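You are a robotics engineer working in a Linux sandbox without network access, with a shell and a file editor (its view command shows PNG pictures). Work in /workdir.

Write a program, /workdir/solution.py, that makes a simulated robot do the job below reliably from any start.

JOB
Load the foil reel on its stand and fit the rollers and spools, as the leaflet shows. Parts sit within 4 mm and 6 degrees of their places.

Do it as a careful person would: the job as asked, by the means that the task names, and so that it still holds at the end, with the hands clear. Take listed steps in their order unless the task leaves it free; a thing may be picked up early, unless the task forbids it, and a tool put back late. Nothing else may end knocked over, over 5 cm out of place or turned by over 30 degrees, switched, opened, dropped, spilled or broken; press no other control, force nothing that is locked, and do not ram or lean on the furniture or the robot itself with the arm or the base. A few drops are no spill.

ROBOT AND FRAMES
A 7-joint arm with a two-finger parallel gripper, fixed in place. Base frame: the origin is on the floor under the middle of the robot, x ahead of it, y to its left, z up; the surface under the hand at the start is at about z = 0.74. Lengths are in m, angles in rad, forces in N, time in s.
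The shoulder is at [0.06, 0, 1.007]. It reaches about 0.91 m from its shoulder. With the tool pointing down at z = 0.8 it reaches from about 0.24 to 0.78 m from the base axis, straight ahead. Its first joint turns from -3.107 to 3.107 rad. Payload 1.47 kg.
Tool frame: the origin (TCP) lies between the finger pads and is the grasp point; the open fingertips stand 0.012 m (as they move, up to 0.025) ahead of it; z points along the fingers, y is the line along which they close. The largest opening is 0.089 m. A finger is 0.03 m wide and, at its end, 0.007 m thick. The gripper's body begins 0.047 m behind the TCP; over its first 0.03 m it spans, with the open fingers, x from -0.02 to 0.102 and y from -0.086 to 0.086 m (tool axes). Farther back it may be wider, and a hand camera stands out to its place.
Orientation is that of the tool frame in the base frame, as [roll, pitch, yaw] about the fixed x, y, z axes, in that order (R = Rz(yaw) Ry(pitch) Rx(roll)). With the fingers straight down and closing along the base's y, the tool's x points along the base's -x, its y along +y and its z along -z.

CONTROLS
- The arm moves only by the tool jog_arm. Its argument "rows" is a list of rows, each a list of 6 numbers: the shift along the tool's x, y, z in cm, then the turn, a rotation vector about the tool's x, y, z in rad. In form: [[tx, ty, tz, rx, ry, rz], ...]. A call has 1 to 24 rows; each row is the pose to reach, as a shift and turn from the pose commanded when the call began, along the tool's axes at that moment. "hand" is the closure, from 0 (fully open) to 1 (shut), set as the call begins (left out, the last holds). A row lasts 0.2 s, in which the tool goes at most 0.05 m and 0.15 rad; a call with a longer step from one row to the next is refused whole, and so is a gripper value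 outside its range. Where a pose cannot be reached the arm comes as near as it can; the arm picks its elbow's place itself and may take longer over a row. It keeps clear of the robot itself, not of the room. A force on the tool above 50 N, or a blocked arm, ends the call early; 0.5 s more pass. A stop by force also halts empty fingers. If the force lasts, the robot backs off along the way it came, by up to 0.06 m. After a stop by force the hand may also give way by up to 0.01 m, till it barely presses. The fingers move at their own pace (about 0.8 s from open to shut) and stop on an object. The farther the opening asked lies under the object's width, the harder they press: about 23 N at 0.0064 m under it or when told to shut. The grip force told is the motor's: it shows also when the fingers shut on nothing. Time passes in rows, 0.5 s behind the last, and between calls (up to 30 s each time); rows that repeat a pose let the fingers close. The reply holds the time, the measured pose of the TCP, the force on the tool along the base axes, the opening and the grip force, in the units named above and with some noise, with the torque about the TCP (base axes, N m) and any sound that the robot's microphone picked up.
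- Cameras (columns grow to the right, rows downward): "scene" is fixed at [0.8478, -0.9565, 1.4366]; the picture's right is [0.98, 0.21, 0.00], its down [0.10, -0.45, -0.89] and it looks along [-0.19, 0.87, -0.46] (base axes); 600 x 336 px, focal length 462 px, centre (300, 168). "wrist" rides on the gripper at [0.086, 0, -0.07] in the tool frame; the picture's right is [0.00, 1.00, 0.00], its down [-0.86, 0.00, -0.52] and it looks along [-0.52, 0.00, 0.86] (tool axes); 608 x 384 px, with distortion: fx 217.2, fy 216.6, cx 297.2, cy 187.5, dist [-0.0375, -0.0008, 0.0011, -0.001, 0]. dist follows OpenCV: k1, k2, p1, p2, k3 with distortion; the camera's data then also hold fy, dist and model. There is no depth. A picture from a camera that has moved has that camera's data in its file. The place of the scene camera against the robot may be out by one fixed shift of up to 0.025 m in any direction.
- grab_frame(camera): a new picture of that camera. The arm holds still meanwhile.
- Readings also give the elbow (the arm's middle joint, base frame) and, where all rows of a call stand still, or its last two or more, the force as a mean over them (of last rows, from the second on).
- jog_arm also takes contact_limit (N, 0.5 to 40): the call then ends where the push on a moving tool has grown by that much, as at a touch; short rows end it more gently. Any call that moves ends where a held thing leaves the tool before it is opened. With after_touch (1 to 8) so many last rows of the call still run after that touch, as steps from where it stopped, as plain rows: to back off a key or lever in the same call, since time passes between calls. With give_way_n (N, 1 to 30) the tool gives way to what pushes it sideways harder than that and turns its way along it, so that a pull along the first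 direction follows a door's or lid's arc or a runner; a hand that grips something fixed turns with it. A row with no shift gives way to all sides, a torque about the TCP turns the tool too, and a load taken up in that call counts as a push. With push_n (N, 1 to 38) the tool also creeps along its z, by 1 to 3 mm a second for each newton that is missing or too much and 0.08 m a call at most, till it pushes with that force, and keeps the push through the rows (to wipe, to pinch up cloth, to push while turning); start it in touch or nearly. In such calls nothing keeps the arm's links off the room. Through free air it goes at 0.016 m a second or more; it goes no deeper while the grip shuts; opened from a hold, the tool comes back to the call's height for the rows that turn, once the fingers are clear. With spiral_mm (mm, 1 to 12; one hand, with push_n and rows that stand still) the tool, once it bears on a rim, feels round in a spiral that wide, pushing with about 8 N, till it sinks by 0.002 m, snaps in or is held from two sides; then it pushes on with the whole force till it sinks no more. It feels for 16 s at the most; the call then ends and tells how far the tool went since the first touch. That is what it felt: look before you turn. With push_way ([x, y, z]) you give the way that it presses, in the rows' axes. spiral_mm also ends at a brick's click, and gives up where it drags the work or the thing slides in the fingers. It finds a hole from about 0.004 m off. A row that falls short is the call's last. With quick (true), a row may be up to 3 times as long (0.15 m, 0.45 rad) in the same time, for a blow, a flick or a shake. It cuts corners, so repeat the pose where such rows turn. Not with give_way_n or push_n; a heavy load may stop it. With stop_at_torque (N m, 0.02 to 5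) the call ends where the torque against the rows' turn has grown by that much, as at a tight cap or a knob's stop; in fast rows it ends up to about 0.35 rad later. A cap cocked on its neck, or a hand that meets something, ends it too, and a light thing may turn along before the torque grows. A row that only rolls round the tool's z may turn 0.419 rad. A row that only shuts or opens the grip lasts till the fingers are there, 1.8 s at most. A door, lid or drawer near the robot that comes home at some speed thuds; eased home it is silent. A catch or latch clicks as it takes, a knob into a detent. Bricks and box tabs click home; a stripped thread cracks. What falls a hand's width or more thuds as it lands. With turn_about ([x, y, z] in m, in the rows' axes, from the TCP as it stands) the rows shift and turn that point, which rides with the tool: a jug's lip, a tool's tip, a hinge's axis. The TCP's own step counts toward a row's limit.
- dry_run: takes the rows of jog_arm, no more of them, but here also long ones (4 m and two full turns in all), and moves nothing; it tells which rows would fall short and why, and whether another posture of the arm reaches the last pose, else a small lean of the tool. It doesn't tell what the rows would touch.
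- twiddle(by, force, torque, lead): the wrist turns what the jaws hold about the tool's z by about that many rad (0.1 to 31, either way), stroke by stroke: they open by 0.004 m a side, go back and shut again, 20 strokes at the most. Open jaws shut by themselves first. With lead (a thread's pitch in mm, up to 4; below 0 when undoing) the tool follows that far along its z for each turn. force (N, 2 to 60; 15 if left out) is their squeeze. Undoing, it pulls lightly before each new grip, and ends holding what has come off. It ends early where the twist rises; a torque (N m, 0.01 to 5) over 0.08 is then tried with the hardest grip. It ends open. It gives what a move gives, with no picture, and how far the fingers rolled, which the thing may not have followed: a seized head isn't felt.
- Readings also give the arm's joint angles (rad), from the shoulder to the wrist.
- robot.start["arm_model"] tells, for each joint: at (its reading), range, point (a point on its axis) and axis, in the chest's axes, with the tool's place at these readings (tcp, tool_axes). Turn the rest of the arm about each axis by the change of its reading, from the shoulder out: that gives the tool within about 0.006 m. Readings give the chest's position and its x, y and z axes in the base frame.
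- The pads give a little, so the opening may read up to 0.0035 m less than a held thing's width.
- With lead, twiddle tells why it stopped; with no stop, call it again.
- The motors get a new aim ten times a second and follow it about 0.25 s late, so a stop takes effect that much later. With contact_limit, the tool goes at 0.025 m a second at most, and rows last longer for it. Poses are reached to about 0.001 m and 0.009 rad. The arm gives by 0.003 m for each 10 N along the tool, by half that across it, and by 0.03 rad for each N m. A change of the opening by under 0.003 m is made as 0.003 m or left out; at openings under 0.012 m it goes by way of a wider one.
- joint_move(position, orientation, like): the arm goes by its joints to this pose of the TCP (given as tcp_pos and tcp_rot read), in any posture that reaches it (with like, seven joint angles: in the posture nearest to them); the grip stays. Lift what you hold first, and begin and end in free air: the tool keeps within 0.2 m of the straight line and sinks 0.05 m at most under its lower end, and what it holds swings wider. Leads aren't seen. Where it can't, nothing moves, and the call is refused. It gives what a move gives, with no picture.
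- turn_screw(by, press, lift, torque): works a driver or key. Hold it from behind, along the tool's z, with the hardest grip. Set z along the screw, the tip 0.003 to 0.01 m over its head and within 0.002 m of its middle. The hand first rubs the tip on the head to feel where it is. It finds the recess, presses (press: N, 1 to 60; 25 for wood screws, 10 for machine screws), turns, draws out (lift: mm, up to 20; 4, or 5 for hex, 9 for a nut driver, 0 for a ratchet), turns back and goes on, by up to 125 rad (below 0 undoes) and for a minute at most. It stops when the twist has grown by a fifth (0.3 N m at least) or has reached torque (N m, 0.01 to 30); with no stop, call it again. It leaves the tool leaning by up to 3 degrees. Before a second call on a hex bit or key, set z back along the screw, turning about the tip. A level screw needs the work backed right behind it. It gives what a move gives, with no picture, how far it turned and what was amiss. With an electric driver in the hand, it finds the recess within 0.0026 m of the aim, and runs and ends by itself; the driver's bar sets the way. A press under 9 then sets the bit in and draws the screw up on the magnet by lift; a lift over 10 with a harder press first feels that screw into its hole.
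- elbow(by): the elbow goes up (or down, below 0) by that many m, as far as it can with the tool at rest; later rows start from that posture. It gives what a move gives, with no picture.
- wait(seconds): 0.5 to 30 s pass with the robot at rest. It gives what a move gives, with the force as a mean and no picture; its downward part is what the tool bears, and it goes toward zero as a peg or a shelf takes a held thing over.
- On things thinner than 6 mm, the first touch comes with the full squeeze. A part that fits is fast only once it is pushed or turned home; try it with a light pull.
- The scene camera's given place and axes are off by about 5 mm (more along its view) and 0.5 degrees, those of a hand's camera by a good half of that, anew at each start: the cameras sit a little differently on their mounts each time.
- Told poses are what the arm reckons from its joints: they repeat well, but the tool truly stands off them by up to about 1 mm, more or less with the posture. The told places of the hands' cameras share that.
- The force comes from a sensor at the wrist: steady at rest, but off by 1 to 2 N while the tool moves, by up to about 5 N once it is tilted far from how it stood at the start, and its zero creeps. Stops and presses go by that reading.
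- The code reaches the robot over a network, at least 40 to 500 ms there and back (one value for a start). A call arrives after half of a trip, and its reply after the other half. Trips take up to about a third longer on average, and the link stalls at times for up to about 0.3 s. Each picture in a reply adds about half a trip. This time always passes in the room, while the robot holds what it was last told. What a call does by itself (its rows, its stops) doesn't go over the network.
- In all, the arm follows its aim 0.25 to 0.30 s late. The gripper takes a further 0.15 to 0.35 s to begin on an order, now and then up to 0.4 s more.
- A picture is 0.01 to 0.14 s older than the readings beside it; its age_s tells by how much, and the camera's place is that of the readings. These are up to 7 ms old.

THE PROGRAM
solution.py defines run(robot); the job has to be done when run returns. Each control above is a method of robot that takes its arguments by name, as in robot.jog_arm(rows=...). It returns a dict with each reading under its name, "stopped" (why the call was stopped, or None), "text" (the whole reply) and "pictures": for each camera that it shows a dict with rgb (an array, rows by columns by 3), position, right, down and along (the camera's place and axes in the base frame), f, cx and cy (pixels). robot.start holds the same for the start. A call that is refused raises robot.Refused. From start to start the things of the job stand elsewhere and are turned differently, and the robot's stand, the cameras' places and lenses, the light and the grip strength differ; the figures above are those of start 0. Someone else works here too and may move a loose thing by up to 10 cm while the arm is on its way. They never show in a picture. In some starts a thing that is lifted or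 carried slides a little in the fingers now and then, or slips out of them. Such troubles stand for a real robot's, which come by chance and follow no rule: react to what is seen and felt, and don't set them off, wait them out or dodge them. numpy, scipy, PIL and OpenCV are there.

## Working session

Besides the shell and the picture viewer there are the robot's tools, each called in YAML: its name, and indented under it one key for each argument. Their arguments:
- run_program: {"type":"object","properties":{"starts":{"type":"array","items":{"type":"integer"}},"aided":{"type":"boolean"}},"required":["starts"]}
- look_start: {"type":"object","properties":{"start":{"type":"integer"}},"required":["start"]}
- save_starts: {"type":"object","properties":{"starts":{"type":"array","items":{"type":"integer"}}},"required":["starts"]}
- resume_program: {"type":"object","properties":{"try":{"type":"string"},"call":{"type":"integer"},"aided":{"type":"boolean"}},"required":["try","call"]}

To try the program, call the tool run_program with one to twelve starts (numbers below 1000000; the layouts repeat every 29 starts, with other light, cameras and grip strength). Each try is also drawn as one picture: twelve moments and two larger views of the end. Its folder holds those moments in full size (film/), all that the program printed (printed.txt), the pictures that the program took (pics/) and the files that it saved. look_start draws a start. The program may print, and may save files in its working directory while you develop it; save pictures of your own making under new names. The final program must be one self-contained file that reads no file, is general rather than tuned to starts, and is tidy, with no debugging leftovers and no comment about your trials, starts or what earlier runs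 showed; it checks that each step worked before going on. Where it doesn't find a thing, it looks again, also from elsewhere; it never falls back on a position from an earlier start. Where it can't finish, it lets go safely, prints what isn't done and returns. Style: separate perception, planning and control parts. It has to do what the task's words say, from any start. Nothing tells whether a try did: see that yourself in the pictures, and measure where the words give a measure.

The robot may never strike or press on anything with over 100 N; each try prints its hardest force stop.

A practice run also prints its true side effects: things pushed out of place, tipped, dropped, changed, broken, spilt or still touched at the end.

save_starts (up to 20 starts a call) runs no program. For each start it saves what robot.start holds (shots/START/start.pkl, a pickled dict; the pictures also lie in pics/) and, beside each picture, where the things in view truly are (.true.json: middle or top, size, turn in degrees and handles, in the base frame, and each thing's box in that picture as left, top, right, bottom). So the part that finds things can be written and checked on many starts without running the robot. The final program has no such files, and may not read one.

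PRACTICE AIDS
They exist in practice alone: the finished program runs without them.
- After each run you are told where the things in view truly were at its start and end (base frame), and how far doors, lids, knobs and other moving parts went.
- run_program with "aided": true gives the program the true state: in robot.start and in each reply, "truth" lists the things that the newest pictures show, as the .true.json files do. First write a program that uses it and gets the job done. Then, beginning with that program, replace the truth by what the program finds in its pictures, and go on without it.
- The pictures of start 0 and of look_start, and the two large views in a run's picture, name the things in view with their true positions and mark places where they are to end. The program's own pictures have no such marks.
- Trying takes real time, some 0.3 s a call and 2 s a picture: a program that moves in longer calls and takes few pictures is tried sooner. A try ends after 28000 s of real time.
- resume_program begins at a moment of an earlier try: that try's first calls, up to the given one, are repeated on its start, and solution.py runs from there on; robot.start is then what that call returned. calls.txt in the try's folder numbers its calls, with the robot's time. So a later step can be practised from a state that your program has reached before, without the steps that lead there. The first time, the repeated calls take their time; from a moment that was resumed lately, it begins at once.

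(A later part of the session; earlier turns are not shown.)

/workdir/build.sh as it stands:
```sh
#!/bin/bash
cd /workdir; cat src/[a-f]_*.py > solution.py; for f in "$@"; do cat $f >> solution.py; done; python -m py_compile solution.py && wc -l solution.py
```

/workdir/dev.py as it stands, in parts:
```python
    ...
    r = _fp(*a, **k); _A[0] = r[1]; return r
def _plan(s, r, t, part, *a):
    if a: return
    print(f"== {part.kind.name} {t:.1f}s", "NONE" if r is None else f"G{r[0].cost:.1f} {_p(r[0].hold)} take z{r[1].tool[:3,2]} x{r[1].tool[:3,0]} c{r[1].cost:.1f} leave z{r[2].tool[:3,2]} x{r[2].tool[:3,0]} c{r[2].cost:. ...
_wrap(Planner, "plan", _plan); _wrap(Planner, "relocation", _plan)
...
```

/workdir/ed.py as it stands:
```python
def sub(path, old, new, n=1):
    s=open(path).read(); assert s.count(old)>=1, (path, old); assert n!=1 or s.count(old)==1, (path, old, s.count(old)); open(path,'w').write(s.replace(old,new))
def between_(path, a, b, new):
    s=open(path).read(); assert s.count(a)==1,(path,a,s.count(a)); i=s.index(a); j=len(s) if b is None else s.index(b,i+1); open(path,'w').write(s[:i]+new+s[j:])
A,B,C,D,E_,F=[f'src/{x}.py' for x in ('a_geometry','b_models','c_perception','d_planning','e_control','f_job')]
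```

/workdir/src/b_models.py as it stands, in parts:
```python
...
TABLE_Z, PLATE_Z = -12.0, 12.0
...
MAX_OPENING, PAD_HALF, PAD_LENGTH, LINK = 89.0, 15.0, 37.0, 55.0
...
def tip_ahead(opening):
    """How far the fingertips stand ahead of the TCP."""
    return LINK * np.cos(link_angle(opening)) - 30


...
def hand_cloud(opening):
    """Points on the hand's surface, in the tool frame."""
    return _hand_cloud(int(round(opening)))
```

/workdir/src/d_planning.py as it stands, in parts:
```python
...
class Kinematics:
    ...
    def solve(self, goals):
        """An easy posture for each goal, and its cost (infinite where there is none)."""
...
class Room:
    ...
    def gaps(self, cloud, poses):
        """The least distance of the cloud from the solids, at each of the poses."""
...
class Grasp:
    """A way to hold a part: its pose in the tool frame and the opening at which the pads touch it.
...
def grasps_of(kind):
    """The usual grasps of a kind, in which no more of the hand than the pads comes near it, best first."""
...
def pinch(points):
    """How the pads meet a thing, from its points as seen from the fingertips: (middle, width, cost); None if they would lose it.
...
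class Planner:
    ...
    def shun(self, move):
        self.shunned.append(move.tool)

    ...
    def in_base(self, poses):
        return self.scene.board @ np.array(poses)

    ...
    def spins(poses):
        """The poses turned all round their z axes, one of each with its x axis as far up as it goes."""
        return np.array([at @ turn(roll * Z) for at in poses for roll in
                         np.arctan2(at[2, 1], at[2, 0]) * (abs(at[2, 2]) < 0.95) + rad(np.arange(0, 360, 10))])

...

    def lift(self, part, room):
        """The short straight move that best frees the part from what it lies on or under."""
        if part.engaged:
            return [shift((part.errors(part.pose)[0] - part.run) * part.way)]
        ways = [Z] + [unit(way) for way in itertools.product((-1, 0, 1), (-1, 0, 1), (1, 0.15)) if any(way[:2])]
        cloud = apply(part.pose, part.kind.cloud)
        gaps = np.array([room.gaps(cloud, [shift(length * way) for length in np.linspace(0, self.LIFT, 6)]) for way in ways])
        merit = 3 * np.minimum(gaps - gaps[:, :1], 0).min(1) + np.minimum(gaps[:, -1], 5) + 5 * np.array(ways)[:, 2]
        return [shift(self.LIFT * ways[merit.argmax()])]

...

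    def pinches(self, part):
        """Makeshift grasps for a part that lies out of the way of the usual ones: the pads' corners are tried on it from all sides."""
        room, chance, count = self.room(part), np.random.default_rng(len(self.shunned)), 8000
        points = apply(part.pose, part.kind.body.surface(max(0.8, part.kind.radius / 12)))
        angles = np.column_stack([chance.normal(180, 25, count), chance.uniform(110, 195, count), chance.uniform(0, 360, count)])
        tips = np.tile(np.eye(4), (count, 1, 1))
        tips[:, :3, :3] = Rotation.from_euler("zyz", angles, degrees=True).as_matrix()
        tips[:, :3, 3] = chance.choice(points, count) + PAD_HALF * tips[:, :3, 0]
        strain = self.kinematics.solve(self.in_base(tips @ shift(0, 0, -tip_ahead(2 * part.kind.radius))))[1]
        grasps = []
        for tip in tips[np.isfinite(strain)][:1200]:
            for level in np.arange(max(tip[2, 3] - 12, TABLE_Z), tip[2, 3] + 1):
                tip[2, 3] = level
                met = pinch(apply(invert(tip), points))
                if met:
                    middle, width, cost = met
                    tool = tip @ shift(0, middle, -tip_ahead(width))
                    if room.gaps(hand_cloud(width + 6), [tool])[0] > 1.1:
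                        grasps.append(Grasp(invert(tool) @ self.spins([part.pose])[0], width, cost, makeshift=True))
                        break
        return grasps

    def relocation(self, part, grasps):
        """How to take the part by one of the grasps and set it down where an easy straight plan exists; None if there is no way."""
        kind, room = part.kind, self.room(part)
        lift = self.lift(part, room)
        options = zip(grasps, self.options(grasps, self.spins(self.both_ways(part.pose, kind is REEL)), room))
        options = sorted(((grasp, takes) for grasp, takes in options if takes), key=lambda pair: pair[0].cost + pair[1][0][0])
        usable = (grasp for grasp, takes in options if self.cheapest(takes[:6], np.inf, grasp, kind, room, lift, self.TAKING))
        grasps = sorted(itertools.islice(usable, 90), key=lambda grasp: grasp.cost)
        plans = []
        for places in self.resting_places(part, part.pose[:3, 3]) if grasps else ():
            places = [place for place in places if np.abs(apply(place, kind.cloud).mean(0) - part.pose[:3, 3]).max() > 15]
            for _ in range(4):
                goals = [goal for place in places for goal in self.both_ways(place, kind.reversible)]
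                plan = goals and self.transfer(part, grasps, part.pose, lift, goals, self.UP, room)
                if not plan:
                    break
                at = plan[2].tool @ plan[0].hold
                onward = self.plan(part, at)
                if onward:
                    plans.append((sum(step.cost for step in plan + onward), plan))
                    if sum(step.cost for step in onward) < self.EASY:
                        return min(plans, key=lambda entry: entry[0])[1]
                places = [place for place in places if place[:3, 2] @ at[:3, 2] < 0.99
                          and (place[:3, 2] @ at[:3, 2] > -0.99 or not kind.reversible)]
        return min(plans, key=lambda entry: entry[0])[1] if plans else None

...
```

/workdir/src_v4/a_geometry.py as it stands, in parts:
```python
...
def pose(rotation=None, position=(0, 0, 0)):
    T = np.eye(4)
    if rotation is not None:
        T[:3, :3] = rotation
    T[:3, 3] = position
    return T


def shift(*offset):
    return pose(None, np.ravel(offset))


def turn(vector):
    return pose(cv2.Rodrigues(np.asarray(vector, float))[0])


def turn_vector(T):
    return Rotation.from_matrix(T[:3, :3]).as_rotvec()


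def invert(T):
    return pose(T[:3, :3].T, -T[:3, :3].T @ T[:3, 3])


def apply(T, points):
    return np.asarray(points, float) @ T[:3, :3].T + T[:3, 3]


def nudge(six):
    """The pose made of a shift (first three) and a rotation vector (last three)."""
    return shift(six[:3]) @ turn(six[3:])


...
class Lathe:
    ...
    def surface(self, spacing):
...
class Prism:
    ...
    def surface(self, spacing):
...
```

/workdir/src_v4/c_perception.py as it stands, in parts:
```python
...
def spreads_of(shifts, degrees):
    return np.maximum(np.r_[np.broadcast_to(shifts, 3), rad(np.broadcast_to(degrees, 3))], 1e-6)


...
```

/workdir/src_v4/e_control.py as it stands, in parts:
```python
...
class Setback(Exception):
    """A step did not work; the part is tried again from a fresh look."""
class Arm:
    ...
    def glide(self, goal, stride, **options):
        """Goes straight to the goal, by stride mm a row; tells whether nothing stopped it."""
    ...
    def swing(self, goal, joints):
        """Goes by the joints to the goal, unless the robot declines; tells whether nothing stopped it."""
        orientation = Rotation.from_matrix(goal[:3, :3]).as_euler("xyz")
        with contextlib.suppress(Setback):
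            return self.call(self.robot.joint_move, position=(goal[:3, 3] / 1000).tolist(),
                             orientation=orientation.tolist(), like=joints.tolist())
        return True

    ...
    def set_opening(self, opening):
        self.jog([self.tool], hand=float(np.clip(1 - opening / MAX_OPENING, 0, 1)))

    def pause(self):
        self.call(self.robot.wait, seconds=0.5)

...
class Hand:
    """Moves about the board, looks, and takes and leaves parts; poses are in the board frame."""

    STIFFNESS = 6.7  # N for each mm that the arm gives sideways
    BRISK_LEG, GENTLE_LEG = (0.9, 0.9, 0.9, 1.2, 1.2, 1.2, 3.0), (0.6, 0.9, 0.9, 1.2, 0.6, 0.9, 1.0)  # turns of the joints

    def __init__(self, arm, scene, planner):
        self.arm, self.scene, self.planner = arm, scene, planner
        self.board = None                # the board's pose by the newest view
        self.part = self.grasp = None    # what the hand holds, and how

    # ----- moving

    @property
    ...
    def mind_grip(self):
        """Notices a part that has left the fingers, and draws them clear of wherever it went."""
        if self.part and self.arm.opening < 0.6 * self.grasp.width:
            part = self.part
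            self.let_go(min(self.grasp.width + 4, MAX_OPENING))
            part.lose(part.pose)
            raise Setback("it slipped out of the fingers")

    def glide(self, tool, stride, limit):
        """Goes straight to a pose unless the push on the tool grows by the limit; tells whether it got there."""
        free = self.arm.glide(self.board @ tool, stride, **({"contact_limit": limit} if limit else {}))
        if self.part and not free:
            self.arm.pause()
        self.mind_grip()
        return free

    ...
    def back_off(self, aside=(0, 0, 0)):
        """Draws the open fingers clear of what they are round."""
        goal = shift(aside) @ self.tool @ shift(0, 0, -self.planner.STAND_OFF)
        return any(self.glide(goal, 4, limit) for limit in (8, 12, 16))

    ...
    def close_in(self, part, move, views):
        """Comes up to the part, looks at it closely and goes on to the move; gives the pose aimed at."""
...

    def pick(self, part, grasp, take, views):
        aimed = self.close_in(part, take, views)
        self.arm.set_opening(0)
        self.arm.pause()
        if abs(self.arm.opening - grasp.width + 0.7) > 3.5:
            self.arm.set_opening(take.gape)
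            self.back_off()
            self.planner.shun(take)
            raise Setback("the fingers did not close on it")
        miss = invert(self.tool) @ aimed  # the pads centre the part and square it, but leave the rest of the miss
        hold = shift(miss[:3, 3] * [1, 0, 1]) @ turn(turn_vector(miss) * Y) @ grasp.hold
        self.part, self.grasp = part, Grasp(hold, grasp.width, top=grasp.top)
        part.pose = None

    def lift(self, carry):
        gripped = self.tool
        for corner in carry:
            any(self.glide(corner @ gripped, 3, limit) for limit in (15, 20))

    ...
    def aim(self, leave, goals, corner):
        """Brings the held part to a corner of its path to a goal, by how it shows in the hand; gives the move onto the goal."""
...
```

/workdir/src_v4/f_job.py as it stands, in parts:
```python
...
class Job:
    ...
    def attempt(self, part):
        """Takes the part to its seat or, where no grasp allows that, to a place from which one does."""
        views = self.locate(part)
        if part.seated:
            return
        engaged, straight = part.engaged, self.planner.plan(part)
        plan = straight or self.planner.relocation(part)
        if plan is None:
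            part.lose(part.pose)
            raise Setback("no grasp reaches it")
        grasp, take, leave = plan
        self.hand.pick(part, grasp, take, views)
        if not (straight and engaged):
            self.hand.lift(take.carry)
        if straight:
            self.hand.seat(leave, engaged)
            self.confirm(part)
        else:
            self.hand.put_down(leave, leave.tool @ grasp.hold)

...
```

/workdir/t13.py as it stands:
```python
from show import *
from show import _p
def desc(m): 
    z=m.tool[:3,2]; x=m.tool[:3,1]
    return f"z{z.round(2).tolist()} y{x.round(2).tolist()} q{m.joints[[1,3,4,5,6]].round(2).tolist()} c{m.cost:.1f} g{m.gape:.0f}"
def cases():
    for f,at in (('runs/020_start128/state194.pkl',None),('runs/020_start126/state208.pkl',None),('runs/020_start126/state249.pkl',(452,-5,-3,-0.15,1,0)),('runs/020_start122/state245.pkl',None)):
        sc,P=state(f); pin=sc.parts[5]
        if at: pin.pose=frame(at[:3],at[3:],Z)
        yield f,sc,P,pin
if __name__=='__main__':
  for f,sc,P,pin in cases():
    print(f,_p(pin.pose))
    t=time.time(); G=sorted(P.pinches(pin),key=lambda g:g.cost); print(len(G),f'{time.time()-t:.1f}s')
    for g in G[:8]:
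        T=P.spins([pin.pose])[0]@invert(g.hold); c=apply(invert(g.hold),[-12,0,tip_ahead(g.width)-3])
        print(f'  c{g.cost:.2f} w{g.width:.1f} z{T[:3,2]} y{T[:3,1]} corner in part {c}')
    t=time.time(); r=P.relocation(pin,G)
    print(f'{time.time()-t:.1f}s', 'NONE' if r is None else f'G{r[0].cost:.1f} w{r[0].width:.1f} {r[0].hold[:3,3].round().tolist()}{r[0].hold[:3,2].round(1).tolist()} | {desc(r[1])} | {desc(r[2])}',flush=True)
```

```bash
cd /workdir; export OMP_NUM_THREADS=1 OPENBLAS_NUM_THREADS=1; cat > e1.py <<'E'
from ed import *
between_(D,'    def pinches(self, part):','    def relocation(self','''    def deepest_pinch(self, part, points, tips, room):
        """The pinch that has the fingertips as far under the given pose as there is room for; None if there is none."""
        for drop in range(int(min(10, tips[2, 3] - TABLE_Z)), -3, -1):
            lowered = shift(-drop * Z) @ tips
            met = pinch(apply(invert(lowered), points))
            if met:
                middle, width, cost = met
                tool = lowered @ shift(0, middle, -tip_ahead(width))
                if room.gaps(hand_cloud(width + 6), [tool])[0] > 1.1:
                    return Grasp(invert(tool) @ self.spins([part.pose])[0], width, cost, makeshift=True)
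        return None

    def pinches(self, part):
        """Makeshift grasps for a part that lies out of the way of the usual ones.

        The pads' corners are tried on it from all sides, then round the best of those poses.
        """
        room, chance, count = self.room(part), np.random.default_rng(len(self.shunned)), 8000
        points = apply(part.pose, part.kind.body.surface(max(0.8, part.kind.radius / 12)))
        angles = np.column_stack([chance.normal(180, 25, count), chance.uniform(110, 195, count), chance.uniform(0, 360, count)])
        trials = [pose(R, spot + PAD_HALF * R[:, 0]) for R, spot in
                  zip(Rotation.from_euler("zyz", angles, degrees=True).as_matrix(), chance.choice(points, count))]
        found = []
        for most in (1000, 300, 300, 300):
            strains = self.kinematics.solve(self.in_base(trials) @ shift(0, 0, -tip_ahead(2 * part.kind.radius)))[1]
            for k in np.flatnonzero(np.isfinite(strains))[:most]:
                grasp = self.deepest_pinch(part, points, trials[k], room)
                if grasp:
                    found.append((grasp.cost + strains[k], grasp, trials[k]))
            if not found:
                break
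            found.sort(key=lambda entry: entry[0])
            trials = [tips @ nudge(chance.normal(0, spreads_of(1, 5))) for _ in range(60) for _, _, tips in found[:12]]
        return [grasp for _, grasp, _ in found[:200]]

''')
sub(F,'''        plan = straight or self.planner.relocation(part)
''','''        plan = (straight or self.planner.relocation(part, grasps_of(part.kind))
                or self.planner.relocation(part, self.planner.pinches(part)))
''')
sub(E_,'''        if self.part and self.arm.opening < 0.6 * self.grasp.width:''','''        if self.part and self.arm.opening < (self.SHUT if self.grasp.makeshift else 0.6 * self.grasp.width):''')
sub(E_,'''    STIFFNESS = 6.7  # N for each mm that the arm gives sideways
''','''    STIFFNESS = 6.7  # N for each mm that the arm gives sideways
    SHUT = 2.5  # the opening under which nothing is between the pads
''')
between_(E_,'    def pick(self','    def lift(self','''    def pick(self, part, grasp, take, views):
        aimed = self.close_in(part, take, views)
        if grasp.makeshift:
            self.glide(shift(-1.5 * Z) @ self.tool, 0.5, 3)
        self.arm.set_opening(0)
        self.arm.pause()
        width = self.arm.opening + 0.7
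        if width < self.SHUT + 1 if grasp.makeshift else abs(width - grasp.width) > 3.5:
            self.arm.set_opening(take.gape)
            self.back_off()
            self.planner.shun(take)
            raise Setback("the fingers did not close on it")
        miss = invert(self.tool) @ aimed  # the pads centre the part and square it, but leave the rest of the miss
        hold = shift(miss[:3, 3] * [1, 0, 1]) @ turn(turn_vector(miss) * Y) @ grasp.hold
        self.part, self.grasp = part, Grasp(hold, grasp.width, top=grasp.top, makeshift=grasp.makeshift)
        part.pose = None

''')
sub(E_,'''        with contextlib.suppress(Setback):
            leave = self.aim(leave, [goal], above)
''','''        if not self.grasp.makeshift:
            with contextlib.suppress(Setback):
                leave = self.aim(leave, [goal], above)
''')
sub('dev.py','''def _plan(s, r, t, part, *a):
    if a: return''','''def _plan(s, r, t, part, *a):
    if a and not isinstance(a[0], list): return''')
sub('dev.py','''G{r[0].cost:.1f} {_p''','''G{r[0].cost:.1f} w{r[0].width:.1f}{'M' if r[0].makeshift else ''} {_p''')
E
python e1.py; python t13.py
```

```text
runs/020_start128/state194.pkl [453.31  92.52  -3.     0.1    1.    -0.  ]
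200 6.1s
  c1.98 w21.8 z[ 0.29  0.59 -0.75] y[ 0.63 -0.71 -0.31] corner in part [  2.64   0.51 -19.08]
  c2.06 w21.8 z[ 0.54  0.68 -0.5 ] y[ 0.64 -0.71 -0.28] corner in part [  2.43   1.5  -17.74]
  c2.17 w21.9 z[ 0.31  0.57 -0.76] y[ 0.59 -0.74 -0.32] corner in part [  2.7    1.15 -18.63]
  c2.20 w21.8 z[ 0.36  0.59 -0.72] y[ 0.62 -0.73 -0.29] corner in part [  2.38   1.23 -18.2 ]
  c2.24 w21.8 z[ 0.39  0.57 -0.73] y[ 0.54 -0.78 -0.32] corner in part [  3.06   0.31 -19.69]
  c2.25 w21.8 z[ 0.39  0.63 -0.67] y[ 0.62 -0.72 -0.32] corner in part [  2.77   1.49 -18.14]
  c2.25 w21.8 z[ 0.36  0.63 -0.69] y[ 0.63 -0.71 -0.32] corner in part [  2.97   1.23 -18.48]
  c2.26 w21.8 z[ 0.34  0.56 -0.75] y[ 0.61 -0.74 -0.28] corner in part [  3.33   0.66 -19.15]
5.3s G2.0 w21.8 [-5.0, -12.0, 36.0][0.5, -0.6, 0.6] | z[0.29, 0.59, -0.75] y[0.63, -0.71, -0.31] q[1.43, 0.58, 0.45, 0.48, -0.16] c1.8 g29 | z[-0.62, 0.47, -0.63] y[0.64, 0.76, -0.05] q[0.87, 1.45, 0.95, 1.22, -2.19] c0.4 g31
runs/020_start126/state208.pkl [440.49  -1.61   5.1   -0.59   0.72   0.37]
200 6.5s
  c1.50 w54.7 z[ 0.2   0.41 -0.89] y[ 0.57 -0.78 -0.24] corner in part [-1.79 -0.95 -0.61]
  c1.50 w54.7 z[ 0.16  0.39 -0.91] y[ 0.59 -0.77 -0.23] corner in part [-3.73 -3.21 -0.86]
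  c1.50 w54.7 z[ 0.18  0.42 -0.89] y[ 0.54 -0.8  -0.27] corner in part [-2.42 -0.05 -0.64]
  c1.51 w54.7 z[ 0.13  0.38 -0.92] y[ 0.62 -0.75 -0.22] corner in part [-2.31  1.25 -0.79]
  c1.51 w54.6 z[ 0.16  0.42 -0.89] y[ 0.57 -0.78 -0.26] corner in part [-3.29 -2.53 -0.61]
  c1.51 w54.7 z[ 0.18  0.51 -0.84] y[ 0.69 -0.68 -0.26] corner in part [-1.32  1.94 -0.38]
  c1.51 w54.7 z[ 0.06  0.48 -0.87] y[ 0.71 -0.64 -0.31] corner in part [-1.11 -1.22 -0.67]
  c1.51 w54.7 z[ 0.15  0.38 -0.91] y[ 0.58 -0.78 -0.23] corner in part [-1.07 -0.94 -0.54]
4.2s G1.6 w54.7 [-11.0, -0.0, 20.0][0.2, -1.0, -0.0] | z[0.09, 0.48, -0.88] y[0.71, -0.64, -0.28] q[1.19, 0.88, 0.43, 0.69, -0.25] c0.3 g71 | z[0.04, -0.0, -1.0] y[0.81, -0.58, 0.04] q[0.79, 1.43, -0.06, 0.9, 0.28] c0.0 g64
runs/020_start126/state249.pkl [452.    -5.    -3.    -0.15   0.99   0.  ]
200 8.0s
  c1.50 w54.7 z[ 0.73 -0.01 -0.68] y[-0.   -1.    0.01] corner in part [-0.62 -2.46 -0.05]
  c1.51 w54.7 z[ 0.65 -0.01 -0.76] y[-0.01 -1.    0.01] corner in part [-2.06 -2.32 -0.09]
  c1.51 w54.7 z[ 0.69 -0.04 -0.72] y[ 0.01 -1.    0.06] corner in part [-0.91 -0.59 -0.39]
  c1.51 w54.7 z[ 0.54  0.   -0.84] y[-0.02 -1.   -0.01] corner in part [-4.24  0.35 -0.46]
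  c1.51 w54.7 z[ 0.59  0.04 -0.81] y[ 0.01 -1.   -0.05] corner in part [-1.9  -1.93 -0.04]
  c1.52 w54.7 z[ 0.67 -0.02 -0.75] y[-0.01 -1.    0.01] corner in part [-1.61 -2.3  -0.09]
  c1.52 w54.1 z[ 0.46  0.09 -0.88] y[ 0.18 -0.98 -0.01] corner in part [-4.39  3.17  0.  ]
  c1.52 w54.7 z[ 0.64  0.06 -0.76] y[ 0.02 -1.   -0.06] corner in part [-1.83 -1.77 -0.05]
2.5s G1.6 w54.1 [-13.0, -0.0, 20.0][-0.0, -1.0, -0.0] | z[0.55, 0.08, -0.83] y[0.11, -0.99, -0.02] q[1.25, 0.79, -0.61, 0.76, 1.2] c0.4 g65 | z[0.06, -0.0, -1.0] y[-0.04, -1.0, 0.0] q[0.77, 1.48, -0.08, 0.87, 1.28] c0.0 g63
runs/020_start122/state245.pkl [460.34  93.08  -5.     0.13   0.98  -0.16]
200 4.5s
  c1.51 w21.8 z[ 0.35  0.43 -0.83] y[ 0.62 -0.77 -0.15] corner in part [ -1.72  -0.64 -18.44]
  c1.52 w21.9 z[ 0.37  0.45 -0.81] y[ 0.57 -0.8  -0.18] corner in part [ -1.04  -0.98 -19.  ]
  c1.52 w21.9 z[ 0.32  0.45 -0.84] y[ 0.68 -0.72 -0.13] corner in part [ -0.42  -0.06 -18.27]
  c1.53 w21.8 z[ 0.34  0.38 -0.86] y[ 0.64 -0.76 -0.08] corner in part [  0.24  -0.47 -18.99]
  c1.53 w21.9 z[ 0.34  0.36 -0.87] y[ 0.59 -0.8  -0.11] corner in part [ -0.54  -1.58 -19.9 ]
  c1.53 w21.8 z[ 0.26  0.41 -0.88] y[ 0.6  -0.78 -0.18] corner in part [ -0.08  -2.   -20.49]
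  c1.53 w21.9 z[ 0.29  0.51 -0.81] y[ 0.68 -0.71 -0.2 ] corner in part [ -0.14   0.24 -17.96]
  c1.53 w21.9 z[ 0.22  0.46 -0.86] y[ 0.68 -0.7  -0.2 ] corner in part [ -0.36  -0.04 -18.22]
3.2s G1.7 w21.9 [-3.0, -12.0, 34.0][0.5, -0.7, 0.6] | z[0.29, 0.39, -0.87] y[0.59, -0.79, -0.15] q[1.31, 0.7, 0.13, 0.64, 0.07] c0.6 g29 | z[-0.55, 0.5, -0.67] y[0.68, 0.74, -0.01] q[0.83, 1.51, 0.95, 1.15, -2.21] c0.4 g31
```

```bash
cd /workdir; ./build.sh dev.py; echo runs/020_start128/state194.pkl | sed 's#^#/workdir/#' > resume.txt; cat resume.txt; ls runs | tail -12
```

```text
2308 solution.py
/workdir/runs/020_start128/state194.pkl
018_start89
018_start91
019_start111
019_start114
019_start115
019_start97
020_start122
020_start125
020_start126
020_start128
020_start129
020_start138
```

resume_program:
  try: "runs/020_start128"
  call: 194

```text
start 128: the program ran to its end; ended at 903 s after 214 calls; force stops 0; side effects: none; picture: runs/021_start128/film.png
truly, at the start (base frame, m): cork brake disc middle [0.341, 0.364, 0.782], turned 45.0 degrees; core cone middle [0.442, 0.506, 0.806], turned 101.0 degrees; core cone middle [0.732, -0.004, 0.806], turned 169.0 degrees; narrow foil reel middle [0.348, 0.596, 0.812], turned 45.0 degrees; brass collar middle [0.654, 0.053, 0.771], turned 45.0 degrees; lock pin middle [0.931, 0.049, 0.749], turned 130.0 degrees; guide roller middle [0.273, 0.499, 0.763], turned -135.0 degrees; edge spool middle [0.713, 0.215, 0.767], turned 50.0 degrees; guide roller middle [0.227, 0.453, 0.763], turned -135.0 degrees; edge spool middle [0.776, 0.283, 0.767], turned -134.0 degrees; reel parts board middle [0.544, 0.304, 0.759], turned -45.0 degrees; reel stand middle [0.537, 0.325, 0.816], turned -45.0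 degrees
truly, at the end (base frame, m): cork brake disc middle [0.522, 0.439, 0.847], turned 45.0 degrees; core cone middle [0.551, 0.411, 0.846], turned -122.0 degrees; core cone middle [0.606, 0.356, 0.847], turned -135.0 degrees; narrow foil reel middle [0.578, 0.383, 0.845], turned 44.0 degrees; brass collar middle [0.637, 0.324, 0.847], turned 45.0 degrees; lock pin middle [0.646, 0.315, 0.857], turned -134.0 degrees; guide roller middle [0.514, 0.319, 0.792], turned 45.0 degrees; edge spool middle [0.414, 0.3, 0.779], turned 86.0 degrees; guide roller middle [0.483, 0.287, 0.792], turned 45.0 degrees; edge spool middle [0.496, 0.218, 0.779], turned 112.0 degrees; reel stand middle [0.537, 0.325, 0.816], turned -45.0 degrees; reel parts board middle [0.544, 0.304, 0.759], turned -45.0 degrees; reel stand leaflet middle [0.893, 0.358, 0.873], turned -43.0 degrees
All parts are in their places.
```

```bash
cd /workdir; sed -n 1,50p runs/021_start128/log.txt | cut -c1-220; echo /workdir/runs/020_start126/state208.pkl > resume.txt
```

```text
-- call 194 t=477: lock pin
  view 29 t=482
    register d=[-0.08 -0.83 -0.24  0.12 -0.01  0.  ]
  view 30 t=490
    register d=[-0.49  0.13 -0.5   0.   -0.09 -0.02]
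    settle at=[453.39  92.95  -3.     0.08   1.     0.  ] merit=0.78
    check lock pin at=[453.39  93.08  -3.13   0.09   1.     0.01] d=[-0.01  0.13 -0.13] agree=0.57
== lock pin 0.9s NONE
== lock pin 0.2s NONE
== lock pin 4.7s G3.1 w16.8M [-14.52 -17.02  33.92  -0.02  -0.95   0.32] take z[ 0.58  0.27 -0.76] x[ 0.81 -0.1   0.58] c0.8 leave z[-0.15  0.3  -0.94] x[0.72 0.69 0.1 ] c0.3
    opening 32.8 -> 33.3 F=0.2
  view 31 t=510
    register d=[-0.32  0.45 -0.39 -0.04 -0.06 -0.04]
    check lock pin at=[453.88  93.07  -3.17   0.11   0.99   0.02] d=[ 0.49 -0.   -0.03] agree=0.58
    check lock pin at=[453.21  93.21  -3.32   0.08   1.     0.02] d=[-0.67  0.14 -0.15] agree=0.58
    opening 0.0 -> 16.7 F=28.0
    gripped opening=16.7 force=[ 1.6 -0.2  1.7] q=[ 0.08  1.39  0.    0.63 -0.55  0.52  1.26]
    trace True 29 [-0.09  0.93  0.33  1.23 -0.42  0.68  0.73] [-0.19 -0.74 -0.98  0.28  0.   -0.13] zmax 78.0
    trace True 29 [-0.14  0.57  0.36  1.78  0.19  0.67  0.01] [ 0.05 -0.15  0.06  0.27  0.35  0.19] zmax 76.0
    STOP stopped in row 14: the force on the tool changed by as much as was ask [0.7, -0.1, 1.4]
    opening 25.8 -> 25.6 F=0.1
-- call 224 t=546: lock pin
  view 32 t=550
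    register d=[ 0.31  0.24 -0.07 -0.01 -0.04  0.01]
  view 33 t=557
    register d=[-0.06 -0.28 -0.19 -0.07 -0.07  0.1 ]
    check edge spool at=[181.88  56.04  14.94  -0.01  -0.01   1.  ] d=[-0.28  0.02 -0.06] agree=0.73
    check edge spool at=[179.17 149.73  14.73  -0.    -0.02   1.  ] d=[ 0.1   0.54 -0.27] agree=0.77
    settle at=[162.22 -19.67   9.    -0.69   0.73  -0.  ] merit=0.13
    check lock pin at=None d=None agree=0.12
    search lock pin at=[172.68  -7.94   9.    -0.72   0.7    0.  ] t=0.76
  view 34 t=565
    register d=[ 0.3   0.29 -0.41 -0.05 -0.03  0.06]
  view 35 t=572
    register d=[ 0.1  -0.27 -0.16 -0.07 -0.04  0.07]
    check edge spool at=[182.22  56.39  14.24  -0.01  -0.     1.  ] d=[ 0.07  0.37 -0.76] agree=0.7
    check edge spool at=[179.11 149.78  14.76   0.    -0.01   1.  ] d=[ 0.03  0.59 -0.24] agree=0.73
    settle at=[172.89  -7.9    9.    -0.71   0.7    0.  ] merit=0.73
    check lock pin at=[172.89  -7.89   9.01  -0.72   0.7    0.01] d=[-0.01  0.01  0.01] agree=0.61
== lock pin 0.3s G0.7 w18.0 [-25.75   0.    18.5   -1.     0.     0.  ] take z[-0.  0. -1.] x[ 0.72 -0.7  -0.01] c0.7 leave z[-0.87  0.5  -0.  ] x[-0.  0.  1.] c1.3
    opening 34.0 -> 33.6 F=0.0
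  view 36 t=580
    register d=[-0.12  0.25  0.09 -0.02 -0.02 -0.02]
    check lock pin at=[172.43  -8.12   8.94  -0.72   0.69   0.01] d=[-0.45 -0.23 -0.07] agree=0.76
    check lock pin at=[172.69  -8.18   9.24  -0.72   0.69   0.01] d=[ 0.26 -0.06  0.29] agree=0.55
    opening 0.0 -> 17.7 F=27.9
    gripped opening=17.7 force=[ 1.1 -0.1  0.7] q=[ 0.26  0.73 -0.02  1.56  0.02  0.86  1.78]
    trace True 41 [-0.01  0.78  0.26  1.43  0.17  1.14  0.9 ] [ 0.06 -0.3   0.24  0.14 -0.37  0.05] zmax 80.0
    trace True 41 [-0.08  0.89  0.3   1.33  0.5   1.29 -0.11] [-0.39 -0.35 -0.61  0.43  0.04 -0.11] zmax 60.0
    trace True 41 [-0.11  1.    0.28  1.21  0.87  1.48 -1.14] [-0.21  0.04  0.35  0.43  0.07  0.15] zmax 100.0
```

resume_program:
  try: "runs/020_start126"
  call: 208

```text
start 126: the program ran to its end; ended at 1177 s after 253 calls; force stops 0; side effects: none; picture: runs/022_start126/film.png
truly, at the start (base frame, m): cork brake disc middle [0.341, 0.434, 0.782], turned 45.0 degrees; core cone middle [0.442, 0.576, 0.806], turned 101.0 degrees; core cone middle [0.732, 0.067, 0.806], turned 169.0 degrees; narrow foil reel middle [0.348, 0.666, 0.812], turned 45.0 degrees; brass collar middle [0.654, 0.124, 0.771], turned 45.0 degrees; lock pin middle [0.854, 0.063, 0.757], turned -2.0 degrees; guide roller middle [0.273, 0.57, 0.763], turned -135.0 degrees; edge spool middle [0.63, 0.155, 0.767], turned 115.0 degrees; guide roller middle [0.227, 0.524, 0.763], turned -135.0 degrees; edge spool middle [0.737, 0.269, 0.767], turned -104.0 degrees
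truly, at the end (base frame, m): cork brake disc middle [0.522, 0.51, 0.846], turned 45.0 degrees; core cone middle [0.551, 0.481, 0.847], turned 45.0 degrees; core cone middle [0.606, 0.427, 0.847], turned -135.0 degrees; narrow foil reel middle [0.578, 0.454, 0.845], turned -135.0 degrees; brass collar middle [0.637, 0.395, 0.847], turned 45.0 degrees; lock pin middle [0.646, 0.387, 0.857], turned 139.0 degrees; guide roller middle [0.516, 0.39, 0.792], turned 45.0 degrees; edge spool middle [0.414, 0.372, 0.779], turned -167.0 degrees; guide roller middle [0.483, 0.359, 0.792], turned -135.0 degrees; edge spool middle [0.496, 0.289, 0.779], turned -57.0 degrees; reel stand middle [0.537, 0.396, 0.816], turned -45.0 degrees; reel parts board middle [0.544, 0.375, 0.759], turned -45.0 degrees; reel stand leaflet middle [0.926, 0.484, 0.873], turned -29.0 degrees
lock pin: the fingers did not close on it.
All parts are in their places.
```

```bash
cd /workdir; sed -n 1,70p runs/022_start126/log.txt | cut -c1-220; echo /workdir/runs/020_start138/state240.pkl > resume.txt; ls runs/020_start138/state*
```

```text
-- call 208 t=554: lock pin
  view 33 t=562
    register d=[-0.29  0.13 -0.09  0.03 -0.04 -0.01]
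  view 34 t=570
    register d=[ 0.27  0.14  0.07 -0.03  0.04  0.01]
    settle at=[440.33  -1.36   5.15  -0.57   0.74   0.35] merit=0.67
    check lock pin at=[440.33  -1.34   5.15  -0.57   0.74   0.35] d=[0.   0.02 0.  ] agree=0.55
== lock pin 1.5s NONE
== lock pin 0.6s NONE
== lock pin 4.4s G1.6 w54.7M [-8.78 -0.46 20.96  0.16 -0.99 -0.06] take z[ 0.15  0.45 -0.88] x[0.71 0.57 0.41] c0.1 leave z[ 0.08 -0.01 -1.  ] x[0.58 0.81 0.04] c0.1
    opening 70.7 -> 70.3 F=0.1
  view 35 t=592
    register d=[-0.02 -0.26 -0.02  0.02  0.03 -0.02]
    check lock pin at=[440.29  -1.81   5.08  -0.59   0.73   0.36] d=[-0.04 -0.47 -0.08] agree=0.55
    check lock pin at=[440.39  -1.68   5.19  -0.58   0.73   0.37] d=[0.1  0.13 0.12] agree=0.52
    opening 0.0 -> 0.0 F=15.7
    opening 70.7 -> 70.3 F=0.1
lock pin: the fingers did not close on it.
-- call 226 t=610: lock pin
  view 36 t=616
    register d=[-0.26  0.07 -0.11  0.02 -0.04 -0.  ]
  view 37 t=624
    register d=[ 0.24  0.3   0.01 -0.04  0.03  0.02]
    settle at=[439.21  -0.11   5.98  -0.55   0.72   0.42] merit=0.15
    check lock pin at=None d=None agree=0.2
    search lock pin at=[447.87  27.07  -3.    -0.19   0.98  -0.  ] t=6.2
  view 38 t=636
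    register d=[ 0.19  0.17  0.09 -0.04  0.03  0.01]
  view 39 t=645
    register d=[ 0.03 -0.12  0.03  0.04  0.03 -0.03]
    settle at=[446.01  27.26  -1.37  -0.26   0.96   0.07] merit=0.58
    check lock pin at=[445.96  27.43  -1.38  -0.26   0.96   0.07] d=[-0.05  0.17 -0.  ] agree=0.47
== lock pin 0.5s NONE
== lock pin 0.4s NONE
== lock pin 17.1s G2.6 w15.7M [-23.09 -18.11  21.17  -0.18  -0.98  -0.01] take z[ 0.56  0.21 -0.8 ] x[ 0.82 -0.01  0.57] c0.3 leave z[ 0.11 -0.01 -0.99] x[ 0.98 -0.18  0.11] c0.2
    opening 31.7 -> 31.7 F=0.0
  view 40 t=683
    register d=[-0.04 -0.08 -0.03  0.01 -0.01  0.01]
    check lock pin at=[444.74  27.83  -1.4   -0.29   0.95   0.1 ] d=[-1.23  0.39 -0.03] agree=0.65
    check lock pin at=[444.92  27.89  -1.09  -0.28   0.95   0.15] d=[0.19 0.06 0.32] agree=0.52
    opening 0.0 -> 16.8 F=20.9
    gripped opening=16.8 force=[ 0.4 -0.4  1.8] q=[ 0.1   1.16 -0.02  1.03 -0.6   0.42  1.32]
    trace True 23 [ 0.22  0.66  0.21  1.59 -0.31  0.88  1.56] [-0.72 -0.01  0.01  0.04 -0.09  0.01] zmax 61.0
    STOP stopped in row 15: the force on the tool changed by as much as was ask [0.9, -0.9, 0.1]
    opening 24.7 -> 24.5 F=0.0
-- call 261 t=720: lock pin
  view 41 t=728
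    register d=[ 0.08  0.23 -0.06 -0.    0.03 -0.01]
  view 42 t=735
    register d=[-0.05  0.09  0.04 -0.01  0.    0.02]
    check edge spool at=[216.56 -94.95  14.31  -0.    -0.01   1.  ] d=[ 0.41 -0.03 -0.69] agree=0.72
    check edge spool at=[211.17  60.91  15.42  -0.    -0.04   1.  ] d=[-0.04 -0.2   0.42] agree=0.67
    settle at=[159.91 -21.35   9.     0.04   1.     0.  ] merit=0.63
    check lock pin at=[158.46 -21.29   9.08  -0.02   1.     0.01] d=[-1.45  0.06  0.08] agree=0.56
== lock pin 0.4s G0.7 w18.0 [-25.75   0.    18.5   -1.     0.     0.  ] take z[-0.    0.01 -1.  ] x[ 0.02 -1.   -0.01] c0.8 leave z[-0.87  0.5  -0.  ] x[-0.  0.  1.] c1.3
    opening 34.0 -> 34.3 F=0.1
  view 43 t=742
    register d=[-0.12 -0.16 -0.18  0.03 -0.13  0.06]
    check lock pin at=[158.44 -21.66   9.03  -0.02   1.     0.  ] d=[-0.02 -0.37 -0.06] agree=0.63
    check lock pin at=[158.47 -21.39   9.14  -0.02   1.     0.01] d=[0.03 0.27 0.11] agree=0.53
    opening 0.0 -> 17.5 F=20.8
    gripped opening=17.5 force=[ 0.3 -0.7 -0.1] q=[ 0.4   0.68 -0.02  1.65  0.02  0.8   2.72]
    trace True 39 [0.17 0.79 0.22 1.41 0.13 1.04 1.88] [-0.61  0.09 -0.08 -0.13  0.2  -0.13] zmax 67.0
    trace True 38 [0.1  0.94 0.26 1.23 0.39 1.15 0.95] [ 0.18  0.19  0.43  0.37 -0.26  0.08] zmax 48.0
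    trace True 39 [ 0.07  1.1   0.28  1.    0.67  1.31 -0.02] [-0.13 -0.13 -0.51  0.08 -0.17  0.27] zmax 66.0
    trace True 38 [ 0.07  1.25  0.23  0.78  1.    1.48 -0.99] [ 0.2  -0.14  0.38  0.03 -0.08 -0.3 ] zmax 107.0
    trace True 39 [ 0.02  1.41  0.24  0.57  1.28  1.66 -1.96] [ 0.53  0.21 -0.92 -0.24  0.05 -0.03] zmax 164.0
  view 44 t=784
    register d=[-0.33 -0.03 -0.33  0.02 -0.07 -0.04]
    fit_held firm=0.63 loose=0.68 slide=[-1.11 -0.37  2.3 ]
runs/020_start138/state022.pkl
runs/020_start138/state061.pkl
runs/020_start138/state091.pkl
runs/020_start138/state119.pkl
runs/020_start138/state149.pkl
runs/020_start138/state191.pkl
runs/020_start138/state240.pkl
runs/020_start138/state299.pkl
runs/020_start138/state370.pkl
```

```bash
cd /workdir; export OMP_NUM_THREADS=1 OPENBLAS_NUM_THREADS=1; cat > e1.py <<'E'
from ed import *
between_(D,'def pinch(points):','class Move:','''def pinch(points):
    """How the pads meet a thing, from its points as seen from the fingertips: (middle, width, cost); None if they would lose it.

    The thing should not taper off towards the pads' edges, and the pads should touch it across from each other.
    """
    inset = np.minimum(PAD_HALF - np.abs(points[:, 0]), PAD_LENGTH / 2 - np.abs(points[:, 2] + PAD_LENGTH / 2))
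    if inset.max() < 3:
        return None
    between_pads = points[inset > 0]
    low, high = between_pads[:, 1].min(), between_pads[:, 1].max()
    tapers = [(high - low - np.ptp(points[inset > margin, 1])) / (2 * margin) if inset.max() > margin else 1
              for margin in (1.5, 3, 4.5, 6)]
    touches = [between_pads[np.abs(between_pads[:, 1] - side) < 0.15][:, ::2] for side in (low, high)]
    skew = np.linalg.norm(touches[0][:, None] - touches[1], axis=-1).min() / max(high - low, 1)
    if np.mean(tapers[:2]) > 0.8 or skew > 0.5 or not 4 < high - low < MAX_OPENING - 12:
        return None
    return (low + high) / 2, high - low, 1 + 4 * np.mean(np.minimum(tapers, 1)) + 4 * skew + 0.02 * (high - low)


''')
E
python e1.py; sed -i 's/G\[:8\]/G[:4]/' t13.py; python t13.py;  ./build.sh dev.py; echo /workdir/runs/020_start126/state208.pkl > resume.txt
```

```text
runs/020_start128/state194.pkl [453.31  92.52  -3.     0.1    1.    -0.  ]
200 6.8s
  c2.62 w21.0 z[ 0.72  0.43 -0.55] y[ 0.36 -0.9  -0.23] corner in part [  1.07  -0.39 -19.42]
  c2.63 w21.0 z[ 0.71  0.41 -0.57] y[ 0.41 -0.9  -0.15] corner in part [  2.56   0.24 -19.25]
  c2.65 w18.4 z[ 0.74  0.26 -0.62] y[ 0.16 -0.97 -0.2 ] corner in part [  2.08  -2.83 -19.41]
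  c2.65 w18.8 z[ 0.8   0.32 -0.5 ] y[ 0.25 -0.95 -0.2 ] corner in part [  2.55  -1.62 -19.55]
10.2s G2.7 w17.1 [-14.0, -18.0, 32.0][-0.0, -1.0, 0.3] | z[0.76, 0.2, -0.62] y[0.11, -0.98, -0.18] q[1.39, 0.66, -1.06, 0.57, 1.66] c1.3 g33 | z[0.31, 0.08, -0.95] y[-0.65, -0.71, -0.27] q[0.51, 1.96, -0.53, 0.52, 2.33] c0.8 g26
runs/020_start126/state208.pkl [440.49  -1.61   5.1   -0.59   0.72   0.37]
200 9.4s
  c1.53 w21.9 z[ 0.35  0.1  -0.93] y[-0.13 -0.98 -0.15] corner in part [ -2.16   0.16 -18.99]
  c1.54 w21.8 z[ 0.36  0.07 -0.93] y[-0.21 -0.97 -0.16] corner in part [ -1.52  -0.03 -18.52]
  c1.56 w21.8 z[ 0.39  0.08 -0.92] y[-0.2  -0.97 -0.17] corner in part [ -1.68   0.14 -18.71]
  c1.56 w21.8 z[ 0.31  0.08 -0.95] y[-0.19 -0.97 -0.14] corner in part [ -2.44  -0.4  -18.26]
3.7s G1.9 w21.9 [-22.0, -13.0, 12.0][-0.5, -0.7, -0.5] | z[0.38, 0.08, -0.92] y[-0.09, -0.99, -0.12] q[1.35, 0.55, -0.31, 0.96, 1.16] c0.7 g38 | z[0.7, -0.03, -0.72] y[-0.01, -1.0, 0.02] q[0.74, 1.66, -1.03, 0.93, 2.11] c0.4 g31
runs/020_start126/state249.pkl [452.    -5.    -3.    -0.15   0.99   0.  ]
200 5.5s
  c2.20 w54.5 z[ 0.48  0.01 -0.88] y[ 0.07 -1.    0.03] corner in part [-2.84 -1.5  -0.23]
  c2.21 w16.0 z[ 0.59  0.08 -0.8 ] y[ 0.01 -1.   -0.09] corner in part [ -1.24   7.81 -19.67]
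  c2.21 w54.5 z[ 0.46  0.01 -0.89] y[ 0.07 -1.    0.03] corner in part [-3.08 -1.47 -0.22]
  c2.21 w54.4 z[ 0.44  0.03 -0.9 ] y[ 0.09 -1.    0.01] corner in part [-3.75 -1.41 -0.14]
8.8s G2.5 w17.5 [-22.0, -18.0, 20.0][-0.3, -1.0, -0.1] | z[0.57, 0.02, -0.82] y[-0.12, -0.99, -0.11] q[1.19, 0.89, -0.69, 0.77, 1.51] c0.7 g33 | z[0.25, -0.06, -0.97] y[-0.29, -0.96, -0.01] q[0.7, 1.6, -0.36, 0.85, 1.77] c0.6 g26
runs/020_start122/state245.pkl [460.34  93.08  -5.     0.13   0.98  -0.16]
200 5.6s
  c1.54 w21.9 z[ 0.41  0.45 -0.8 ] y[ 0.59 -0.79 -0.14] corner in part [ -1.41  -0.62 -18.58]
  c1.54 w21.8 z[ 0.29  0.4  -0.87] y[ 0.62 -0.77 -0.16] corner in part [ -1.71  -1.26 -19.07]
  c1.54 w21.9 z[ 0.4   0.44 -0.81] y[ 0.59 -0.8  -0.14] corner in part [ -1.56  -0.77 -18.68]
  c1.56 w21.9 z[ 0.32  0.38 -0.87] y[ 0.58 -0.8  -0.14] corner in part [ -1.73  -0.95 -18.78]
3.3s G2.0 w21.9 [-4.0, -13.0, 32.0][0.5, -0.7, 0.5] | z[0.3, 0.38, -0.88] y[0.58, -0.8, -0.15] q[1.34, 0.64, 0.1, 0.67, 0.11] c0.7 g33 | z[-0.54, 0.51, -0.67] y[0.69, 0.72, -0.01] q[0.82, 1.53, 0.96, 1.13, -2.21] c0.4 g31
2309 solution.py
```

resume_program:
  try: "runs/020_start126"
  call: 208

```text
start 126: the program ran to its end; ended at 1148 s after 268 calls; force stops 0; side effects: none; picture: runs/023_start126/film.png
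truly, at the start (base frame, m): cork brake disc middle [0.341, 0.434, 0.782], turned 45.0 degrees; core cone middle [0.442, 0.576, 0.806], turned 101.0 degrees; core cone middle [0.732, 0.067, 0.806], turned 169.0 degrees; narrow foil reel middle [0.348, 0.666, 0.812], turned 45.0 degrees; brass collar middle [0.654, 0.124, 0.771], turned 45.0 degrees; lock pin middle [0.854, 0.063, 0.757], turned -2.0 degrees; guide roller middle [0.273, 0.57, 0.763], turned -135.0 degrees; edge spool middle [0.63, 0.155, 0.767], turned 115.0 degrees; guide roller middle [0.227, 0.524, 0.763], turned -135.0 degrees; edge spool middle [0.737, 0.269, 0.767], turned -104.0 degrees
truly, at the end (base frame, m): cork brake disc middle [0.523, 0.51, 0.846], turned 45.0 degrees; core cone middle [0.551, 0.482, 0.847], turned 45.0 degrees; core cone middle [0.606, 0.427, 0.847], turned -135.0 degrees; narrow foil reel middle [0.579, 0.454, 0.845], turned -135.0 degrees; brass collar middle [0.637, 0.396, 0.847], turned 45.0 degrees; lock pin middle [0.646, 0.387, 0.857], turned 152.0 degrees; guide roller middle [0.516, 0.39, 0.792], turned 45.0 degrees; edge spool middle [0.414, 0.371, 0.779], turned 176.0 degrees; guide roller middle [0.484, 0.359, 0.792], turned -135.0 degrees; edge spool middle [0.497, 0.288, 0.779], turned -38.0 degrees; reel stand middle [0.537, 0.396, 0.816], turned -45.0 degrees; reel parts board middle [0.545, 0.375, 0.759], turned -45.0 degrees; reel stand leaflet middle [0.926, 0.484, 0.873], turned -29.0 degrees
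All parts are in their places.
```

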